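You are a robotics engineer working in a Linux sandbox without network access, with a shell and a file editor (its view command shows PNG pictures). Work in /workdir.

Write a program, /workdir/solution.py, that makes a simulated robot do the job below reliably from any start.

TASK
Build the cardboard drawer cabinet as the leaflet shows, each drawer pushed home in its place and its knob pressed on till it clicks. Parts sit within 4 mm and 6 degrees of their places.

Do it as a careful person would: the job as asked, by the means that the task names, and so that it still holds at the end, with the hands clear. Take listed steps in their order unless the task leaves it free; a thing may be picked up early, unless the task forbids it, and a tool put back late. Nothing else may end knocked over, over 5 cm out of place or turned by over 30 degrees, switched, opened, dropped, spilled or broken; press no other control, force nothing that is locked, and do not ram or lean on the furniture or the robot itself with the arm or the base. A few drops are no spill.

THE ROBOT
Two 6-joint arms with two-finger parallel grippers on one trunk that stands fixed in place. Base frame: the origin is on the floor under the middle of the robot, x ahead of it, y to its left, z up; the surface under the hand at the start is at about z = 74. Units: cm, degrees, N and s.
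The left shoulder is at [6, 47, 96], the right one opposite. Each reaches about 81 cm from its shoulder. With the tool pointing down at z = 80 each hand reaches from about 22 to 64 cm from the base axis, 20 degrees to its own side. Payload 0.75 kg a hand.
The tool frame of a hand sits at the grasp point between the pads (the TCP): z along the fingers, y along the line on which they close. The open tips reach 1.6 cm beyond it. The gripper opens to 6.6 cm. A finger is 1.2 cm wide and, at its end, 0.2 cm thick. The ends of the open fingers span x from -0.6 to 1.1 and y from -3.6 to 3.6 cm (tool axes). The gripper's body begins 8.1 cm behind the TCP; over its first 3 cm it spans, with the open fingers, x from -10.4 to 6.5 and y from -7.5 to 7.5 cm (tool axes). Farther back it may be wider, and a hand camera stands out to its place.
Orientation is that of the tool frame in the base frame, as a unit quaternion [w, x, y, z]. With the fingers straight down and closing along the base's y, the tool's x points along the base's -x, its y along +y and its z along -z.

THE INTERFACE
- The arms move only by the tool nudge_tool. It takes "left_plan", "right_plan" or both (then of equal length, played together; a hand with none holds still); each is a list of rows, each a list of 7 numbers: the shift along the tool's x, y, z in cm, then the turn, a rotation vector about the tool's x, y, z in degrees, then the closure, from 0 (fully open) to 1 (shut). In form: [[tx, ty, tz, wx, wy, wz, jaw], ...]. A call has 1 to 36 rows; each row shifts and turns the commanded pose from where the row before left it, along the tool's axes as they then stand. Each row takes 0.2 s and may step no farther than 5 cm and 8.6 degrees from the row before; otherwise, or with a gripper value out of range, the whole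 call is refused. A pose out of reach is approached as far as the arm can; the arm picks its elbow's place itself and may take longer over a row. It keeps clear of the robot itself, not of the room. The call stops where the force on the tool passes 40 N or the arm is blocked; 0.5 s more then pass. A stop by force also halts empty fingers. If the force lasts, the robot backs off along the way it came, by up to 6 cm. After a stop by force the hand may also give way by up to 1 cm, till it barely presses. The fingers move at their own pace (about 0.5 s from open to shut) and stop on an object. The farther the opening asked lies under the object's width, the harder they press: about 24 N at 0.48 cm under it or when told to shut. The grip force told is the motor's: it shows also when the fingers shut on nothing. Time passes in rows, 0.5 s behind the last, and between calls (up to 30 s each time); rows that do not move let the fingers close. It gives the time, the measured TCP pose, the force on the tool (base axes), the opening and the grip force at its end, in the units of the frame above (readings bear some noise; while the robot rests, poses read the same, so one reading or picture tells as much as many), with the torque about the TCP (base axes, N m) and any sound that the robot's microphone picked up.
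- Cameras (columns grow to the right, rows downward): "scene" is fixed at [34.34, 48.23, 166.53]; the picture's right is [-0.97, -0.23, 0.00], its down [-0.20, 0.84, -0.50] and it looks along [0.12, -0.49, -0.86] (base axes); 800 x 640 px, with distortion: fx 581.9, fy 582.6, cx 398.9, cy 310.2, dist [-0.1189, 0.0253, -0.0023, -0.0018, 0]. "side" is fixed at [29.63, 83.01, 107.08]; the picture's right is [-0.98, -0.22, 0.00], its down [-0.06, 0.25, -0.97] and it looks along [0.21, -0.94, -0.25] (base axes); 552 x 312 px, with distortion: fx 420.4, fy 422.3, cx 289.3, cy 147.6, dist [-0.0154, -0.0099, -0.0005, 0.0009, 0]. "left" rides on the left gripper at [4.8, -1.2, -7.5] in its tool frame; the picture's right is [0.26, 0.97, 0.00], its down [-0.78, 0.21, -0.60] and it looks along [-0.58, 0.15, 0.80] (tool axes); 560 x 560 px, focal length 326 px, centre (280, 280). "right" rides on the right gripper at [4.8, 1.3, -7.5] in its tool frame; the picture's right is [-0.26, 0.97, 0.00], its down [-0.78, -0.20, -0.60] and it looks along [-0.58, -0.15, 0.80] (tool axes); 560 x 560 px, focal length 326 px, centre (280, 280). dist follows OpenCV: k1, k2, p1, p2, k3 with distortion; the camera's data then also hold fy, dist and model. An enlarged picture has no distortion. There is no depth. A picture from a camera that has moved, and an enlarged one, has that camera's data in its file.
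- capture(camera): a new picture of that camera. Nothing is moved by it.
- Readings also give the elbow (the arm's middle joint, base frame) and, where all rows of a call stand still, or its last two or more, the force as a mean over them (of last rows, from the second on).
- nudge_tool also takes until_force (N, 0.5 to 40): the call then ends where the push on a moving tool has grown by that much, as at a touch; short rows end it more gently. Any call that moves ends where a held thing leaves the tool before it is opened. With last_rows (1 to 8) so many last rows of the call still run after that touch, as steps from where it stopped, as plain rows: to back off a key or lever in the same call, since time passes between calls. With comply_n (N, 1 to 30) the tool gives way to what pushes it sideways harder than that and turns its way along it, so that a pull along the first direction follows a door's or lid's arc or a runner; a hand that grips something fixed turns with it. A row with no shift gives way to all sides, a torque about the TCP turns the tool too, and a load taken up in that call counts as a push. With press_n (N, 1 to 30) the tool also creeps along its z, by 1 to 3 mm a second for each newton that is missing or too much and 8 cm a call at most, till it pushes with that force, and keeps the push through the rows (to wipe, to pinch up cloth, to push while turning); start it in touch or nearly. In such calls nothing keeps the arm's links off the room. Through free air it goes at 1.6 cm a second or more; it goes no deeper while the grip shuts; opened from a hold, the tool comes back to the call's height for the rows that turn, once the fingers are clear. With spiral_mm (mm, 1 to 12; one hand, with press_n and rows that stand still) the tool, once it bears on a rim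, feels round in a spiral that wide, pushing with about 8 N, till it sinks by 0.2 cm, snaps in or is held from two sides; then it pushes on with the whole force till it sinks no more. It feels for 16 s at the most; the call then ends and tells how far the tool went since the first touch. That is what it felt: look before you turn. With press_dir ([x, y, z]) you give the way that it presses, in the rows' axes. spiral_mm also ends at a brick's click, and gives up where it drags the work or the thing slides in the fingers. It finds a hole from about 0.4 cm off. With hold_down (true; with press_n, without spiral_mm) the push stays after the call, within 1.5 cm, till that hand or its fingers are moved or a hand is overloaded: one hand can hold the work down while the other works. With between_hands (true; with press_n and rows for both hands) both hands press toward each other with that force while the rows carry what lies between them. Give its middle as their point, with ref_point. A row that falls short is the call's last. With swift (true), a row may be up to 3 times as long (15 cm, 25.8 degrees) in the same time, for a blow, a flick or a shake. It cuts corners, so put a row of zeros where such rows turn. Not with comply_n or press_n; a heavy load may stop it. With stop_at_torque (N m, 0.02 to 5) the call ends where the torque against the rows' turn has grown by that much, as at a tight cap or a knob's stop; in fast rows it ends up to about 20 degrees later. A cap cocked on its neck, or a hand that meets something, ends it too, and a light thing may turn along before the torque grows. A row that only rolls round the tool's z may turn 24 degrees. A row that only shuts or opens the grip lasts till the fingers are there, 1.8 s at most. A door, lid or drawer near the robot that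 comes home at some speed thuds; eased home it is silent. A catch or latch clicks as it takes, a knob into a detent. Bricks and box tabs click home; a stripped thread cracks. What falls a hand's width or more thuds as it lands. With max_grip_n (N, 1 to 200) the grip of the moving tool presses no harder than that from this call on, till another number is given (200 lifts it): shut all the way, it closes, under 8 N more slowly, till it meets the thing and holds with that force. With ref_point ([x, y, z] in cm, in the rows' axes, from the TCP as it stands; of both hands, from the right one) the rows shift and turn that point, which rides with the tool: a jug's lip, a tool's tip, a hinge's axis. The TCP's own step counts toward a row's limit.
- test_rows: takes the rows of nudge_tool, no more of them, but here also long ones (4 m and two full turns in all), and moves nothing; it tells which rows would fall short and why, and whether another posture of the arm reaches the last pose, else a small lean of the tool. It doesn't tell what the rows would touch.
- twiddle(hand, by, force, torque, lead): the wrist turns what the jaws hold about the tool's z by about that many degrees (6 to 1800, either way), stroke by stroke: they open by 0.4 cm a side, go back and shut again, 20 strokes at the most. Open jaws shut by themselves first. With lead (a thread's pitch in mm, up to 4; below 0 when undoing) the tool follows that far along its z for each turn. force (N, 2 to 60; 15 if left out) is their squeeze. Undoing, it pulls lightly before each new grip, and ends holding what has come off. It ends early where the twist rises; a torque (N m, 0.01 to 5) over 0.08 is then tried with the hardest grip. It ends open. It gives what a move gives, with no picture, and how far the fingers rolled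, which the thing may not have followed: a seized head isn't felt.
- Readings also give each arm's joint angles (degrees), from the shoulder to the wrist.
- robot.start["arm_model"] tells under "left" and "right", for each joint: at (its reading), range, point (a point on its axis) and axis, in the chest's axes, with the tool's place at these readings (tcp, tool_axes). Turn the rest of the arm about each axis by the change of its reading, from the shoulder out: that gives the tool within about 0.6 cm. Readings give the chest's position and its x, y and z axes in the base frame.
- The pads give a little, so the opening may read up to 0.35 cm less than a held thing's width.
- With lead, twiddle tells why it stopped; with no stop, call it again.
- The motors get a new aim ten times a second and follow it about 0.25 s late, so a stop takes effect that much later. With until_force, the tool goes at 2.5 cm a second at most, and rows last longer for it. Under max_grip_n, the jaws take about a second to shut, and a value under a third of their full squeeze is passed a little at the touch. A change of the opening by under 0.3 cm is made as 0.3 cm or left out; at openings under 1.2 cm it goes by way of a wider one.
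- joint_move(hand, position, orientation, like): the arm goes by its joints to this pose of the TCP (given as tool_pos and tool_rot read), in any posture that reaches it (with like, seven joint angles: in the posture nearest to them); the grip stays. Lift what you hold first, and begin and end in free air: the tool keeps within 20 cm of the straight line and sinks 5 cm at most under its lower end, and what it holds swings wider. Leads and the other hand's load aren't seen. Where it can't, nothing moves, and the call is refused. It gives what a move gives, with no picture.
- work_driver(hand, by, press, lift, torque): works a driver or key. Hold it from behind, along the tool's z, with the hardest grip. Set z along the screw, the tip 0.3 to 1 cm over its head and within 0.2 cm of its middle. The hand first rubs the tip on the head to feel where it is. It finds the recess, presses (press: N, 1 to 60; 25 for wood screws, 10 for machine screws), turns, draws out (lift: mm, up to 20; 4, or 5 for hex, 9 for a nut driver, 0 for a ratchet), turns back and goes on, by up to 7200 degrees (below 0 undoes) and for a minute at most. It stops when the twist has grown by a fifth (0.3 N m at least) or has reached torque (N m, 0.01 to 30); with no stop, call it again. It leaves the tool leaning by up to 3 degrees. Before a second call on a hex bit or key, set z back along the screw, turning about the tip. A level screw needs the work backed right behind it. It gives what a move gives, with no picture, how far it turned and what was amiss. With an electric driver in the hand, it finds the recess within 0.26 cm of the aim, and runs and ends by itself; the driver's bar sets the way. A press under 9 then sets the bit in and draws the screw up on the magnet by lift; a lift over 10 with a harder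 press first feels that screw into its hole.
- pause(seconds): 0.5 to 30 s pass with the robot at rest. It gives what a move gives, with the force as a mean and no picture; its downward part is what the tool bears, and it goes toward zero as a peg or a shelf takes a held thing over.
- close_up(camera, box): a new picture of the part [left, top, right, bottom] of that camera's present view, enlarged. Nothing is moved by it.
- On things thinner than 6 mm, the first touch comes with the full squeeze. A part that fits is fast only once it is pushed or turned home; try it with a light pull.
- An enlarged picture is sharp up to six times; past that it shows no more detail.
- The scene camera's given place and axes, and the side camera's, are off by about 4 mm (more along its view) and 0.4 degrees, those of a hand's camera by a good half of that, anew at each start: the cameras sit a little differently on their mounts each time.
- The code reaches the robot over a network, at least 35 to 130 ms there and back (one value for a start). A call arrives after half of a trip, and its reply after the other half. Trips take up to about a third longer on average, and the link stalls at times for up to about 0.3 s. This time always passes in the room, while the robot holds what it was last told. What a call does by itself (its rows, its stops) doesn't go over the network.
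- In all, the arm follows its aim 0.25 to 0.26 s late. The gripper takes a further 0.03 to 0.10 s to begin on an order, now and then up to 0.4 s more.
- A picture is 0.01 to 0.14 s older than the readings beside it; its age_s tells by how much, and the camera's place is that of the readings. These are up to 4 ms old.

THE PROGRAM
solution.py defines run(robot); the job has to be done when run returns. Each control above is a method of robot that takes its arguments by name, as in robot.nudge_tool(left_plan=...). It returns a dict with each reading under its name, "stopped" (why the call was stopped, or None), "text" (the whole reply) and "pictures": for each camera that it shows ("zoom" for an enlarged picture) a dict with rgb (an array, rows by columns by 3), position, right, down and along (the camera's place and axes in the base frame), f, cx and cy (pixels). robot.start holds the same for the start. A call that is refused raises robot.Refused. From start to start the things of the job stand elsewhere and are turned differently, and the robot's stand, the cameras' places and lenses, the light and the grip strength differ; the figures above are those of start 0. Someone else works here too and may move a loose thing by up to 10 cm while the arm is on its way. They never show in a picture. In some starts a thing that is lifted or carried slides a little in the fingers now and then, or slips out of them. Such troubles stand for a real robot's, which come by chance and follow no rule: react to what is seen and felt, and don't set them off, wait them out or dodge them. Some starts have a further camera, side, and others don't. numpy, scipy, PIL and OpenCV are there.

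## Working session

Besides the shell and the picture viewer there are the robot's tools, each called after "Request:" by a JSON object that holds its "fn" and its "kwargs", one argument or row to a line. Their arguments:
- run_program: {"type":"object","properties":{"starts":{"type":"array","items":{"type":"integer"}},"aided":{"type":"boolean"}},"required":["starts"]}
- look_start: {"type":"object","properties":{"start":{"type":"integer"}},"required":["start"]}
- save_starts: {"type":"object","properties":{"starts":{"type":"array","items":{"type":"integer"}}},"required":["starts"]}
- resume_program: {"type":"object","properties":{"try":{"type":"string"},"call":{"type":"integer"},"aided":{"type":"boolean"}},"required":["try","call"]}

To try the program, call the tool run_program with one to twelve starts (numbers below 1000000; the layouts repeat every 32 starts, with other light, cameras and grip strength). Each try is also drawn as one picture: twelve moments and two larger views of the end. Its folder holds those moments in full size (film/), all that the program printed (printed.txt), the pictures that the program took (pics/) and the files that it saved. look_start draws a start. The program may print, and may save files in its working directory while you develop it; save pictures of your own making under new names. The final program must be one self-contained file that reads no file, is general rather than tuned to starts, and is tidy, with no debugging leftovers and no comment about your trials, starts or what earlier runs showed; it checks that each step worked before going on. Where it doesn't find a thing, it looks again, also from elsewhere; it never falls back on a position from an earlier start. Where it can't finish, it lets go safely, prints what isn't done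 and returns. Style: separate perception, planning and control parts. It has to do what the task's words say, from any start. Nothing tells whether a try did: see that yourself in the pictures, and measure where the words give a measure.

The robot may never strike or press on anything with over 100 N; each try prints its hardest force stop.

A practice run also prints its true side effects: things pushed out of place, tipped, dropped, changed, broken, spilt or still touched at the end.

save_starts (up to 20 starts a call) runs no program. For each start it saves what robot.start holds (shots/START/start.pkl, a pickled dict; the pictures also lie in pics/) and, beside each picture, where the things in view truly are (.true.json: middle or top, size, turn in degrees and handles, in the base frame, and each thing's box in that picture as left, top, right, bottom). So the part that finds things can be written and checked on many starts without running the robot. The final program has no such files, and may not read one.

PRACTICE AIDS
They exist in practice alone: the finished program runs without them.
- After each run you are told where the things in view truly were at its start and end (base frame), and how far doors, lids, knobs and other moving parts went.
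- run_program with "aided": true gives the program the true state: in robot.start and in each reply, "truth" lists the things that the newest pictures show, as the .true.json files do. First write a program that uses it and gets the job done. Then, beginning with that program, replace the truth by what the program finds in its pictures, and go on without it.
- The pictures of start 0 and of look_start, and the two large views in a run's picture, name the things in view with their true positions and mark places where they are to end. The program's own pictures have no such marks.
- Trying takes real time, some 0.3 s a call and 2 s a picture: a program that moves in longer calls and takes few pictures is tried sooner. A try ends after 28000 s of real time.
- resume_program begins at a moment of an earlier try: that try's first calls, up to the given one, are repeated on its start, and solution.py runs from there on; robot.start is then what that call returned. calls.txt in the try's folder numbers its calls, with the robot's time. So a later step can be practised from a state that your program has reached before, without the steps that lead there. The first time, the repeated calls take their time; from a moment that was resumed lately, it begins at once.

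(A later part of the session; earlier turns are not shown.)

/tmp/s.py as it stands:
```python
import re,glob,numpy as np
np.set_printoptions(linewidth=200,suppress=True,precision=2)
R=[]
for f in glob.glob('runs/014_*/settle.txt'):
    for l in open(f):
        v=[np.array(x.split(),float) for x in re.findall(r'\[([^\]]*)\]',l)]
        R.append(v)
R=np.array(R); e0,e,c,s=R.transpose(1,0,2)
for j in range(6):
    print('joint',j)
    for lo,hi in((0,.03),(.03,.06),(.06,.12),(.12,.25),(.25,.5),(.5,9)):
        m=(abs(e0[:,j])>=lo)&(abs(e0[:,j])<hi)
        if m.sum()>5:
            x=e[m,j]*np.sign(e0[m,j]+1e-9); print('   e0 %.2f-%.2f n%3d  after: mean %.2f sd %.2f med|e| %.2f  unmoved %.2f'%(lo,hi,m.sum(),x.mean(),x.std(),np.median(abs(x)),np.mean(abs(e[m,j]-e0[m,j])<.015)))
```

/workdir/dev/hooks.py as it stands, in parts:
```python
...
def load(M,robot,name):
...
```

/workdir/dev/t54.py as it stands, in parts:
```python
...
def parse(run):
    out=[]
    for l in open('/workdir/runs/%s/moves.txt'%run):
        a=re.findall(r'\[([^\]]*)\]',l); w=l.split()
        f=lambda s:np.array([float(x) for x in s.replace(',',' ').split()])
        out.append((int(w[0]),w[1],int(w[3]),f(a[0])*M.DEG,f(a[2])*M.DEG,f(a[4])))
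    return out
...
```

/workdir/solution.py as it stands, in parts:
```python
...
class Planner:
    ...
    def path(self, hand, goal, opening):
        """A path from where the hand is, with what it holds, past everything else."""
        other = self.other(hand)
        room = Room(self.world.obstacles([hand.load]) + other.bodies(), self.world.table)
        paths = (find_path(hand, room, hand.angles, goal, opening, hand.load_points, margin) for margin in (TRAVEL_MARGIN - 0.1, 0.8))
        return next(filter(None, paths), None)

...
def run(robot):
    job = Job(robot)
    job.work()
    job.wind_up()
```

```bash
cd /workdir; cat dev/hooks.py | cut -c1-200 | head -220
```

```text
"""development only: logging, overlays, checkpoints"""
import sys,pickle,time,os,traceback,builtins
sys.path.insert(0,'/workdir/src'); sys.path.insert(0,'/workdir/dev')
import numpy as np, cv2
np.set_printoptions(linewidth=200,suppress=True,precision=2)
LOG=None
class Done(Exception): pass
S={'n':0,'truth':None,'t':0,'calls':0}
def log(*a):
    print(*a,file=LOG or sys.stdout,flush=True)
def overlay(M,view,items,name,scale=1.3):
    im=np.clip(view.rgb*view.gains,0,255)[:,:,::-1]; im=(255*(im/255.)**.7).astype(np.uint8)
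    scale=scale if view.size[0]<700 else 1
    im=cv2.resize(im,None,fx=scale,fy=scale,interpolation=cv2.INTER_CUBIC)
    for k,(o,col) in enumerate(items):
        for p in (o+.5)*scale-.5: cv2.circle(im,(int(p[0]*16),int(p[1]*16)),12,col,-1,cv2.LINE_AA,4)
    cv2.imwrite(name,im,[cv2.IMWRITE_JPEG_QUALITY,88])
def registry(M,robot):
    R={'robot':robot}
    for k in [M.PLINTH,M.DECK,M.ROOF,M.KNOB,M.WALL,M.BACK,*M.DRAWERS.values()]:
        R[k.name]=k; R[k.name+'/shape']=k.shape
    for p in M.LEAFLET: R['place/'+p.name]=p
    return R
def save(M,robot,obj,name):
    ids={id(v):k for k,v in registry(M,robot).items()}
    class P(pickle.Pickler):
        def persistent_id(s,o): return ids.get(id(o))
        def reducer_override(s,o):
            if isinstance(o,M.View):
                d=dict(o.__dict__); d['levels']=[]; d.pop('pic',None); d.pop('items',None)
                if not S.get('images'): d['rgb']=None
                return object.__new__,(M.View,),d
            return NotImplemented
    with open(name,'wb') as f: P(f).dump(obj)
def load(M,robot,name):
    R=registry(M,robot)
    class U(pickle.Unpickler):
        def persistent_load(s,k): return R[k]
        def find_class(s,mod,name):
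            if (mod.startswith('built') and mod!='builtins') or os.path.exists('/workdir/src/%s.py'%mod):
                o=M
                for p in name.split('.'): o=getattr(o,p)
                return o
            return super().find_class(mod,name)
    with open(name,'rb') as f: return U(f).load()
def describe(route):
    if route is None: return 'NONE'
    def g(s):
        T=s.hand.arm.kinematics.tool(s.angles[1]); return '%s w%.2f tilt%d c%.1f%s'%(s.hand.side[0],s.grasp.width,np.degrees(np.arccos(-T[2,2])),s.cost,'F' if s.angles[1,4]<0 else '')
    return ' | '.join(st.action+' '+','.join(g(s) for s in st.strokes)+(str(st.strokes[0].part[:3,3].round()) if st.action in('hand over','put down') else '') for st in route)
def truth_report(M):
    tr=S['truth'] or []; pl=[t for t in tr if 'plinth' in t['name']]
    if not pl: return
    B=M.flat_pose(*pl[0]['centre'][:2],74,pl[0]['yaw']); out=[]
    for t in tr:
        p=M.apply(M.inverse(B),t['centre'])
        if t is not pl[0] and abs(p[0])<11.5 and abs(p[1])<9: out.append('%s%s y%.0f t%.0f'%(t['name'].replace('cabinet ','').replace(' drawer','').split()[-1],p.round(1),(t['yaw']-pl[0]['yaw']+90)%18
    log('  TRUTH plinth',pl[0]['centre'],pl[0]['yaw'],'; '.join(out))
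def install(M,robot):
    global LOG
    LOG=open('log.txt','a'); os.makedirs('o',exist_ok=True); S['truth']=robot.start.get('truth'); S['t0']=time.time()
    shoot,sight,accept,send,settle=M.Eyes.shoot,M.Eyes.sight,M.Eyes.accept,M.Arm.send,M.Arm.settle
    for nm in ('capture','close_up','nudge_tool','pause','twiddle','test_rows','joint_move'):
        def wrap(f):
            def g(**k):
                if time.time()-S['t0']>S.get('limit',1e9) or os.path.exists('/workdir/dev/STOP') or os.path.exists('STOP'): raise Done
                r=f(**k); S['calls']+=1; S['reply']=r; S['t']=r.get('time_s',S['t'])
                if r.get('pictures'): S['truth']=r.get('truth'); S['pic']=list(r['pictures'].values())[0]
                return r
            return g
        setattr(robot,nm,wrap(getattr(robot,nm)))
    def shoot2(self,camera,*a,**k):
        v=shoot(self,camera,*a,**k)
        if v is not None: S['n']+=1; v.n=S['n']; v.items=[]; v.pic=S['pic']; v.call=S['calls']
        return v
    def sight2(self,view,thing,*a,**k):
        T0,sl=self.world.belief.relative(self.world.cameras[view.camera],thing); D=self.world.belief.doubt(sl)
        t=time.time(); s=sight(self,view,thing,*a,**k); d=M.step_between(T0@M.pose(thing.shape.middle),s.fit.pose@M.pose(thing.shape.middle))
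        name=thing.place.name if thing.place else thing.kind.name
        if s.in_view or not thing.loose: log('   #%d %s %s%s%s s%.2f n%d c%.2f'%(view.n,view.camera,name,'(held)' if isinstance(thing.parent,M.Hand) else '',' wide' if a and a[0] is not None else '',s
        if s.in_view and S.get('overlay'):
            bl=M.in_the_way(thing.shape,T0,self.blockers(view,thing))
            view.items.append((M.outline_of(view,thing.shape,s.fit.pose,bl,count=1000,spacing=4).pixels,(255,0,255) if s.found else (0,0,255)))
            overlay(M,view,view.items,'o/%03d.jpg'%view.n)
            if S.get('keep'): pickle.dump(dict(pic=view.pic,camera=view.camera,gains=view.gains,pose=view.pose,solids=[x.__dict__ for x in thing.shape.solids],T=T0,D=D,bl=[([x.__dict__ for x in b.soli
        return s
    def accept2(self,*a,**k):
        s=accept(self,*a,**k)
        if s>25: log('      surprise %.0f'%s)
        return s
    def send2(self,poses,**k):
        q0=self.q; send(self,poses,**k); r=S['reply']; S['t']=r['time_s']; self.command=self.kinematics.nearest(self.aim,self.q)
        if S.get('q') is not None: print(S['calls'],self.side,'err0',(q0-S['q'])/M.DEG,'err',(self.q-S['q'])/M.DEG,'cmd',(self.command-S['q'])/M.DEG,'sense',self.sense.round(),file=open('settle.txt','
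        print(S['calls'],self.side,'n',len(poses),'q',(self.q/M.DEG).round(1),'dq',((self.q-q0)/M.DEG).round(1),'lead',((self.command-self.q)/M.DEG).round(1),'at',self.read[:3,3].round(1),'F',r[self.s
        extra=[l for l in r['text'].split('\n') if l and not l.startswith(('time_s','left_','right_','left joints','right joints','chest','stops so far','stopped in'))]
        if r['stopped'] or extra: log('   t=%.0f'%r['time_s'],self.side,'STOP' if r['stopped'] else '',r['stopped'] or '',' | '.join(extra)[:300])
        return r
    def settle2(self,q,within,W,*a,**k):
        S['q']=q; c=S['calls']; m0=np.linalg.norm(W@self.kinematics.jacobian(q)@(q-self.q)); m=settle(self,q,within,W,*a,**k)
        S['q']=None; log('    settle %.2f -> %.2f in %d'%(m0,m,S['calls']-c)); return m
    M.Eyes.shoot,M.Eyes.sight,M.Eyes.accept,M.Arm.send,M.Arm.settle=shoot2,sight2,accept2,send2,settle2
    def trace(cls,name,after=None,indent=' '):
        f=getattr(cls,name,None)
        if f is None: return
        def g(self,*a,**k):
            log('%s%s'%(indent,name),*[x.name if hasattr(x,'name') else x.side if hasattr(x,'side') else x.kind.name if hasattr(x,'kind') else '' for x in a],'t=%.0f call=%d real=%.0f'%(S['t'],S['call
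            r=f(self,*a,**k)
            if after: after(self,r,*a)
            return r
        setattr(cls,name,g)
    for n in ('pick','tow','hand_over','put_down','fit','tell_direction','push_home','straighten','set_aside','clear_way'): trace(M.Skills,n)
    trace(M.Skills,'post_watcher',lambda s,r,*a:log('    watcher',r,s.world.cameras[r[0]].pose[:3,3].round()),'  ')
    for n in ('hunt','visit','calibrate','find_cabinet','find_rack'): trace(M.Scout,n)
    trace(M.Skills,'close_on',lambda s,r,h,t,g:log('    shut %.2f of %.2f off'%(h.arm.opening,g.width),(t.local@g.pose)[:3,3]),'  ')
    trace(M.Skills,'inspect',lambda s,r,t,*a:log('    built at',t.local[:3,3]),'  ')
    measure=M.Eyes.measure
    def measure2(self,views,thing,leeway):
        S['m']=S.get('m',0)+1
        if views: save(M,robot,(self,views,thing,leeway),'m/%03d_%s_%d.pkl'%(views[0].n,thing.kind.name.replace(' ','_'),S['m']))
        return measure(self,views,thing,leeway)
    M.Eyes.measure=measure2; os.makedirs('m',exist_ok=True)
    route=M.Planner.route
    def route2(self,*a,**k):
        t=time.time(); r=route(self,*a,**k); log('  route',describe(r),'%.1fs'%(time.time()-t)); return r
    M.Planner.route=route2
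    adopt=M.Eyes.adopt
    def adopt2(self,kind,T,cov,margin,views):
        log('  found',kind.name,M.apply(T,kind.shape.middle).round(1),'margin %.0f'%margin); return adopt(self,kind,T,cov,margin,views)
    M.Eyes.adopt=adopt2
    init=M.Setback.__init__
    def init2(self,*a): log('!! SETBACK',*a,'t=%.0f call=%d'%(S['t'],S['calls'])); init(self,*a)
    M.Setback.__init__=init2
    attempt=M.Job.attempt
    def attempt2(self,name,action):
        short=name.replace('fit the ','').replace(' the ',' ')
        if short in S.get('stop',()) or self.tries[name]>S['patience']: raise Done
        log('==',short,'t=%.0f call=%d real=%.0f'%(S['t'],S['calls'],time.time()-S['t0']))
        save(M,robot,(self,S['calls'],S['n']),'ck_%s_%d.pkl'%(short.replace(' ','_'),S['calls']))
        try: return attempt(self,name,action)
        finally:
            truth_report(M); log('  BELIEF',' '.join('%s%s'%(t.place.name.replace(' drawer',''),M.offset_of(t)) for t in self.world.built() if not t.firm))
    M.Job.attempt=attempt2
    bear=M.Arm.bear
    def bear2(self,q,tq):
        bear(self,q,tq); r=S['reply']; log('    bear',self.side,'lead',(tq/M.STIFFNESS/M.DEG).round(1),'moved',M.apply(self.read,M.FINGERTIP)-M.apply(self.kinematics.tool(q),M.FINGERTIP),'turned',(M.s
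    M.Arm.bear=bear2
    advance=M.Skills.advance
    def advance2(self,ins,*p):
        S['adv',ins.place.name]=S.get(('adv',ins.place.name),0)+1
        if S['adv',ins.place.name]>S['advances']: raise Done
        log('   advance from',(M.inverse(ins.host.pose)@ins.thing.pose-ins.stroke.part)@np.append(ins.front,1),'call=%d'%S['calls']); advance(self,ins,*p)
        log('   advanced to',(M.inverse(ins.host.pose)@ins.thing.pose-ins.stroke.part)@np.append(ins.front,1),'turn',(M.step_between(ins.stroke.part,M.inverse(ins.host.pose)@ins.thing.pose)[3:]/M.DEG)
    M.Skills.advance=advance2
    return S
def run(M,robot,resume=None,stop=(),keep=False,then=None,patience=6,advances=16,limit=1e9):
    S['limit']=limit; install(M,robot); S['patience']=patience; S['advances']=advances; S['stop']=stop; S['keep']=keep
    try:
        if resume:
            job,S['calls'],S['n']=load(M,robot,resume)
            if not hasattr(job.link,'arms'): job.link.arms={s:h.arm for s,h in job.world.hands.items()}
            job.link.read_at=-10; upgrade(M,job)
            if then: return then(job)
            job.work(); job.wind_up()
        else: M.run(robot)
    except Done: pass
    except Exception: log(traceback.format_exc()); print(traceback.format_exc()[-600:])
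    log('END t=%.0f calls=%d real=%.0f'%(S['t'],S['calls'],time.time()-S['t0']))

def upgrade(M,job):
    import collections
    w=job.world
    job.__dict__.setdefault('touch_ups',collections.Counter()); w.__dict__.setdefault('phantoms',[])
    w.last_seen={k:(v if np.ndim(v)==2 else M.pose(v)) for k,v in w.last_seen.items()}
    for h in w.hands.values(): h.__dict__.setdefault('barred',[]); h.__dict__.setdefault('secure',True)
    for t in w.belief.members:
        if isinstance(t,M.Thing): t.__dict__.setdefault('slot',None); t.__dict__.setdefault('fumbles',0); t.__dict__.setdefault('give',0.0)
    return job
```

```bash
cd /workdir; grep -n "\.send(\|\.bear(\|\.advance(\|\.command\b\|\.items\b[^(]\|\.pic\b\|view\.n\b\|\.call\b[^(]\|Setback.__init__" solution.py; sed -n '/^class Arm/,/^class Motion/p' solution.py | head -130; grep -n "def advance" -A22 solution.py; ls shots | head -3
```

```text
2594:        self.send(self.kinematics.tool([*commands, commands[-1]]), **options)
2635:        self.send([blend(self.aim, goal, min(n / rows, 1)) for n in range(1, 5)])
2639:        self.send([self.aim], **options)
2757:            arm.bear(touching, arm.torques_for(force, hand.angles, point))
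2770:        hand.arm.bear(hand.arm.q, np.zeros(6))
3244:            self.advance(insertion, point + ease + 0.2 * n * insertion.way)
3283:        self.advance(insertion, release + 0.15 * Z)
3310:        self.advance(insertion, insertion.release - max(insertion.short_of(insertion.release), 0.1) * insertion.way)
3322:        self.advance(insertion, -0.36 * Y - insertion.across(insertion.miss(np.zeros(3))))
3457:            self.advance(insertion, insertion.release + ease)
class Arm:
    """One arm. Joint angles here are those that the motors read."""

    def __init__(self, link, side):
        self.link, self.side = link, side
        self.kinematics = Kinematics(side, link.robot.start)
        self.friction = Friction()
        self.closure, self.stopped, self.fell_short, self.adrift = 0.0, None, None, False
        self.take(link.robot.start)
        self.aim, self.sense = self.read, np.zeros(6)

    def take(self, reply):
        self.read, self.posture = read_pose(reply, self.side), reply[self.side + "_joint angles"]
        self.q = self.kinematics.refine(self.kinematics.from_reading(self.posture), self.read, reply[self.side + "_elbow"])
        self.opening = reply[self.side + "_opening"]

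    def order(self, control, **arguments):
        reply = self.link.call(control, **arguments)
        self.stopped, self.fell_short = reply.get("stopped"), read_shortfall(reply)

    def send(self, poses, **options):
        """Commands the poses, each in as few rows as it takes. After a stop or a row out of reach, the robot has changed its aim."""
        way = [self.aim]
        for A, B in itertools.pairwise([self.aim, *poses]):
            distance, angle = gap_between(A, B)
            way += [blend(A, B, share) for share in np.linspace(0, 1, 2 + int(max(distance / 4.9, angle / 8.4)))[1:-1]] + [B]
        while len(way) > 1:
            rows = [[*map(float, step_between(A, B) / ROW_UNITS), float(self.closure)] for A, B in itertools.pairwise(way[:37])]
            self.order("nudge_tool", **{self.side + "_plan": rows}, **options)
            if self.stopped:
                way, self.adrift = [self.read], False
            elif self.fell_short:
                row, short = self.fell_short
                before, meant = way[min(row, len(rows)) - 1 :][:2]
                way, self.adrift = [blend(meant, before, min(short / (gap_between(before, meant)[0] + 1e-6), 1))], True
            else:
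                way = way[len(rows) :]
            self.aim = way[0]

    def realign(self):
        """Tells the robot outright where to aim, since rows only say how that changes."""
        x, y, z, w = Rotation.from_matrix(self.aim[:3, :3]).as_quat().tolist()
        with contextlib.suppress(self.link.robot.Refused):
            self.order("joint_move", hand=self.side, position=self.aim[:3, 3].tolist(), orientation=[w, x, y, z], like=list(self.posture))
            self.adrift = False

    def timed(self, path, pace):
        """Points on a joint path, one a row, that start and end gently; pace is the share of the top speed."""
        fine = [path[:1]] + [np.linspace(a, b, 2 + int(np.abs(b - a).max() / DEG))[1:] for a, b in zip(path, path[1:])]
        fine = np.concatenate(fine)
        poses = self.kinematics.tool(fine)
        steps = step_between(poses[:-1], poses[1:])
        effort = np.max([np.linalg.norm(steps[:, :3], axis=1) / ROW_SHIFT, np.linalg.norm(steps[:, 3:], axis=1) / ROW_TURN, np.abs(np.diff(fine, axis=0)).max(1) / ROW_JOINT], axis=0)
        clock = np.concatenate([[0], np.cumsum(effort / pace + 1e-9)])
        speeds = np.ones(1)
        while speeds.sum() < clock[-1]:
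            rows = np.arange(len(speeds) + 1)
            speeds = np.minimum(1, 0.4 * (1 + np.minimum(rows, rows[::-1])))
        marks = np.cumsum(speeds) / speeds.sum() * clock[-1]
        return np.column_stack([np.interp(marks, clock, joint) for joint in fine.T])

    def follow(self, path, pace=1.0, free=True, **options):
        """Goes through the joint angles of the path. No row has a straight wrist, for that leaves its rolls open.
        In free air the arm's lag teaches the friction model."""
        before = self.q
        points = self.timed(np.array([before, *path]), 0.9 * pace)
        self.friction.travel(np.abs(points[-1] - before).sum())
        commands, last = [], before
        for q in points:
            self.sense = np.clip(self.sense + (q - last) / (0.015 * DEG), -1, 1)
            commands.append(q + self.friction.lead(self.sense))
            last = q
        commands = np.array(commands)
        straight = np.flatnonzero(np.abs(commands[:-1, 4]) < LEAST_BEND)
        commands[straight, 4] = np.copysign(LEAST_BEND, commands[straight, 4])
        self.send(self.kinematics.tool([*commands, commands[-1]]), **options)
        leads = commands[-1] - self.q
        if free and self.fell_short and not self.stopped:
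            self.aim = self.kinematics.tool(self.q + self.friction.lead(self.sense))
        if free and not (self.stopped or self.fell_short) and np.abs(leads).max() < MOST_LEAD and self.kinematics.stretch(self.q) > LEAST_STRETCH:
            for joint in np.flatnonzero(np.abs(self.sense) == 1):
                stuck = abs(self.q[joint] - before[joint]) < 0.25 * abs(last[joint] - before[joint])
                self.friction.learn(joint, self.sense[joint], leads[joint] + stuck * self.sense[joint] * 0.08 * DEG)

    def settle(self, q, within, weights, tries=6):
        """Corrects the joints until the weighted miss is small enough; the longer that takes, the more is let pass."""
        for attempt in range(tries + 1):
            slopes = weights @ self.kinematics.jacobian(q)
            miss = np.linalg.norm(slopes @ (q - self.q))
            if miss < within * (1 + 0.3 * attempt) or attempt == tries:
                break
            matters = np.linalg.norm(slopes, axis=0) * np.abs(q - self.q) > 0.35 * miss
            self.follow([np.where(matters, q, self.q)])
            if self.stopped or self.fell_short:
                break
        return miss

    def torques_for(self, force, q, point):
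        """The joints' torques for a force at a point of the tool. The waist is weak, so the force across the arm is kept within its means."""
        T = self.kinematics.tool(q)
        levers = (T[:3, :3] @ (step_map(shift(*point)) @ self.kinematics.jacobian(q))[:3]).T
        across = unit(levers[0])
        for share in np.linspace(0, 1, 21):
            torques = levers @ (force - share * (force @ across) * across)
            if np.abs(torques / STIFFNESS).max() < MOST_LEAD:
                break
        return torques

    def leaning(self, q, torques):
        """The angles to command for the joints to exert these torques if the arm is held at q."""
        return q + self.friction.lead(np.clip(torques / 5, -1, 1)) + torques / STIFFNESS

    def bear(self, q, torques):
        """Exerts the torques. The rows are long enough for the robot to tell if it keeps the aim back."""
        self.sense, goal = np.clip(torques / 5, -1, 1), self.kinematics.tool(self.leaning(q, torques))
        rows = int(np.clip(gap_between(self.aim, goal)[0] / 0.6, 1, 3))
        self.send([blend(self.aim, goal, min(n / rows, 1)) for n in range(1, 5)])

    def grip(self, opening, **options):
        self.closure = float(np.clip(1 - opening / FULL_OPENING, 0, 1))
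        self.send([self.aim], **options)


# =============================================================================
# Control, part 2: moving the true hands
# =============================================================================

STRAINED = spread(0.08, 0.25)


3230:    def advance(self, insertion, point):
3231-        """Moves the part, sideways first, on to a point, touching as it may, and measures where it has got to."""
3232-        sideways = insertion.across(insertion.miss(point))
3233-        first = [insertion.tool_at(point - 0.8 * (insertion.miss(point) - sideways))] if np.linalg.norm(sideways) > 0.15 else []
3234-        self.motion.check_room(insertion.hand, insertion.tool_at(point))
3235-        self.motion.glide(insertion.hand, *first, insertion.tool_at(point), pace=0.12, free=False)
3236-        self.world.jostle([insertion.host])
3237-        self.compare(insertion.hand, insertion.host, insertion.cameras + ["scene"], 0.12, 2.0)
3238-
3239-    def work_in(self, insertion, point, slack=0.3, tries=3):
3240-        """Advances the part to a point. Where it is caught, it is eased back toward its way and a little beyond.
3241-        Returns whether it got there without shoving the cabinet."""
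3242-        ease = np.zeros(3)
3243-        for n in range(tries):
3244-            self.advance(insertion, point + ease + 0.2 * n * insertion.way)
3245-            if self.has_given_way(insertion.landmarks):
3246-                break
3247-            if insertion.miss(point) @ insertion.way < slack:
3248-                return True
3249-            ease = np.clip(ease + 0.6 * insertion.across(insertion.miss(point)), -0.35, 0.35)
3250-        return False
3251-
3252-    def lean_of_back(self):
0
1
10
```

```bash
cd /workdir; cat > /tmp/chk.py <<'E'
import ast,builtins,sys,pickle,glob,symtable
src=open('/workdir/solution.py').read()
sys.path.insert(0,'/workdir'); import solution as S
# undefined globals / unused top-level names
def walk(t):
    for s in t.get_symbols():
        if s.is_global() and s.is_referenced() and not hasattr(S,s.get_name()) and not hasattr(builtins,s.get_name()): print('UNDEFINED',s.get_name(),t.get_name())
    for c in t.get_children(): walk(c)
walk(symtable.symtable(src,'s','exec'))
import re
tree=ast.parse(src)
names=[]
for n in ast.walk(tree):
    if isinstance(n,(ast.FunctionDef,ast.ClassDef)): names.append(n.name)
for n in tree.body:
    if isinstance(n,ast.Assign):
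        for t in n.targets: names+=[x.id for x in ast.walk(t) if isinstance(x,ast.Name)]
print('unused',[n for n in set(names) if len(re.findall(r'\b'+n+r'\b',src))<2])
st=pickle.load(open(sorted(glob.glob('/workdir/shots/*/start.pkl'))[0],'rb'))
class R:
    class Refused(Exception): pass
    start=st
    def __getattr__(s,n):
        def f(**k): raise s.Refused('no '+n)
        return f
S.run(R())
E
OMP_NUM_THREADS=1 python /tmp/chk.py 2>&1 | tail -8; grep -n "#" solution.py | grep -v "=====" | cut -c1-170; awk 'length>165' solution.py | wc -l
```

```text
Could not find the parts this time: no nudge_tool
Could not find the parts this time: no nudge_tool
Could not find the parts this time: no nudge_tool
Could not find the parts this time: no nudge_tool
Could not find the parts this time: no nudge_tool
Could not find the parts this time: no nudge_tool
Could not find the parts this time: no nudge_tool
Not done: find the parts, build the cabinet
29:# Geometry: poses are 4 x 4 matrices, lengths are in cm
251:# The kit and the robot's hands: shapes, grasps and the leaflet's steps
252:# The cabinet's axes: x to the right as seen from its front, y to its back, z up.
531:# The arms' kinematics
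532:# Joint angles (radians) count alike for both arms: waist, shoulder, elbow,
533:# forearm roll, wrist pitch, wrist roll.
630:# Perception, part 1: fitting a known shape to the edges in a picture
909:# Perception, part 2: one Kalman filter for the robot's errors and all poses
1211:# Perception, part 3: the bare table
1333:# Perception, part 4: searching the table for a part in several views at once
1608:# Perception, part 5: taking pictures and updating the belief from them
1823:# Planning, part 1: free space, postures and paths
1824:# Joint angles here are the true ones.
1962:# Planning, part 2: which hand takes a part how, and by which route it gets to its place
1966:LIFTING_REACH = 52.0  # with the wrist farther out, the shoulder can hardly lift the plinth
2346:# Planning, part 3: where on the table to build
2442:# Control, part 1: driving one arm along joint paths
2447:STIFFNESS = np.array([70, 265, 200, 30, 110, 10]) * 100  # of the joints, in N cm a radian
2449:LEAST_STRETCH = 24.0  # with the wrist nearer to the waist's axis, the joints' lag says little of their friction
2643:# Control, part 2: moving the true hands
2779:# Control, part 3: taking the cameras round to find the parts
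2944:# Control, part 4: picking, handing over and putting down, by sight
3119:# Control, part 5: fitting the parts into the cabinet
3122:# How far (x, y, z, degrees) a part can be from its place and yet be seated. A drawer may still have to be pushed home.
3486:# The job
3490:TIME_ALLOWED = 5900  # seconds of real time, after which no further task is begun
3491:MISHAPS = (ArithmeticError, AttributeError, LookupError, TypeError, ValueError, cv2.error)  # what a degenerate picture or posture may raise
2
```

```bash
cd /workdir; OMP_NUM_THREADS=1 python /tmp/chk.py 2>&1 | grep -v "Could not"; cp solution.py solution_C.py; cp -r src src_C; ls dev/STOP STOP 2>/dev/null; md5sum solution.py
```

```text
UNDEFINED colour top
UNDEFINED n top
UNDEFINED x top
UNDEFINED g top
UNDEFINED depth top
UNDEFINED y top
UNDEFINED kind top
unused []
Not done: find the parts, build the cabinet
61b5501a2899acf2fbaf5c478907af3d  solution.py
```

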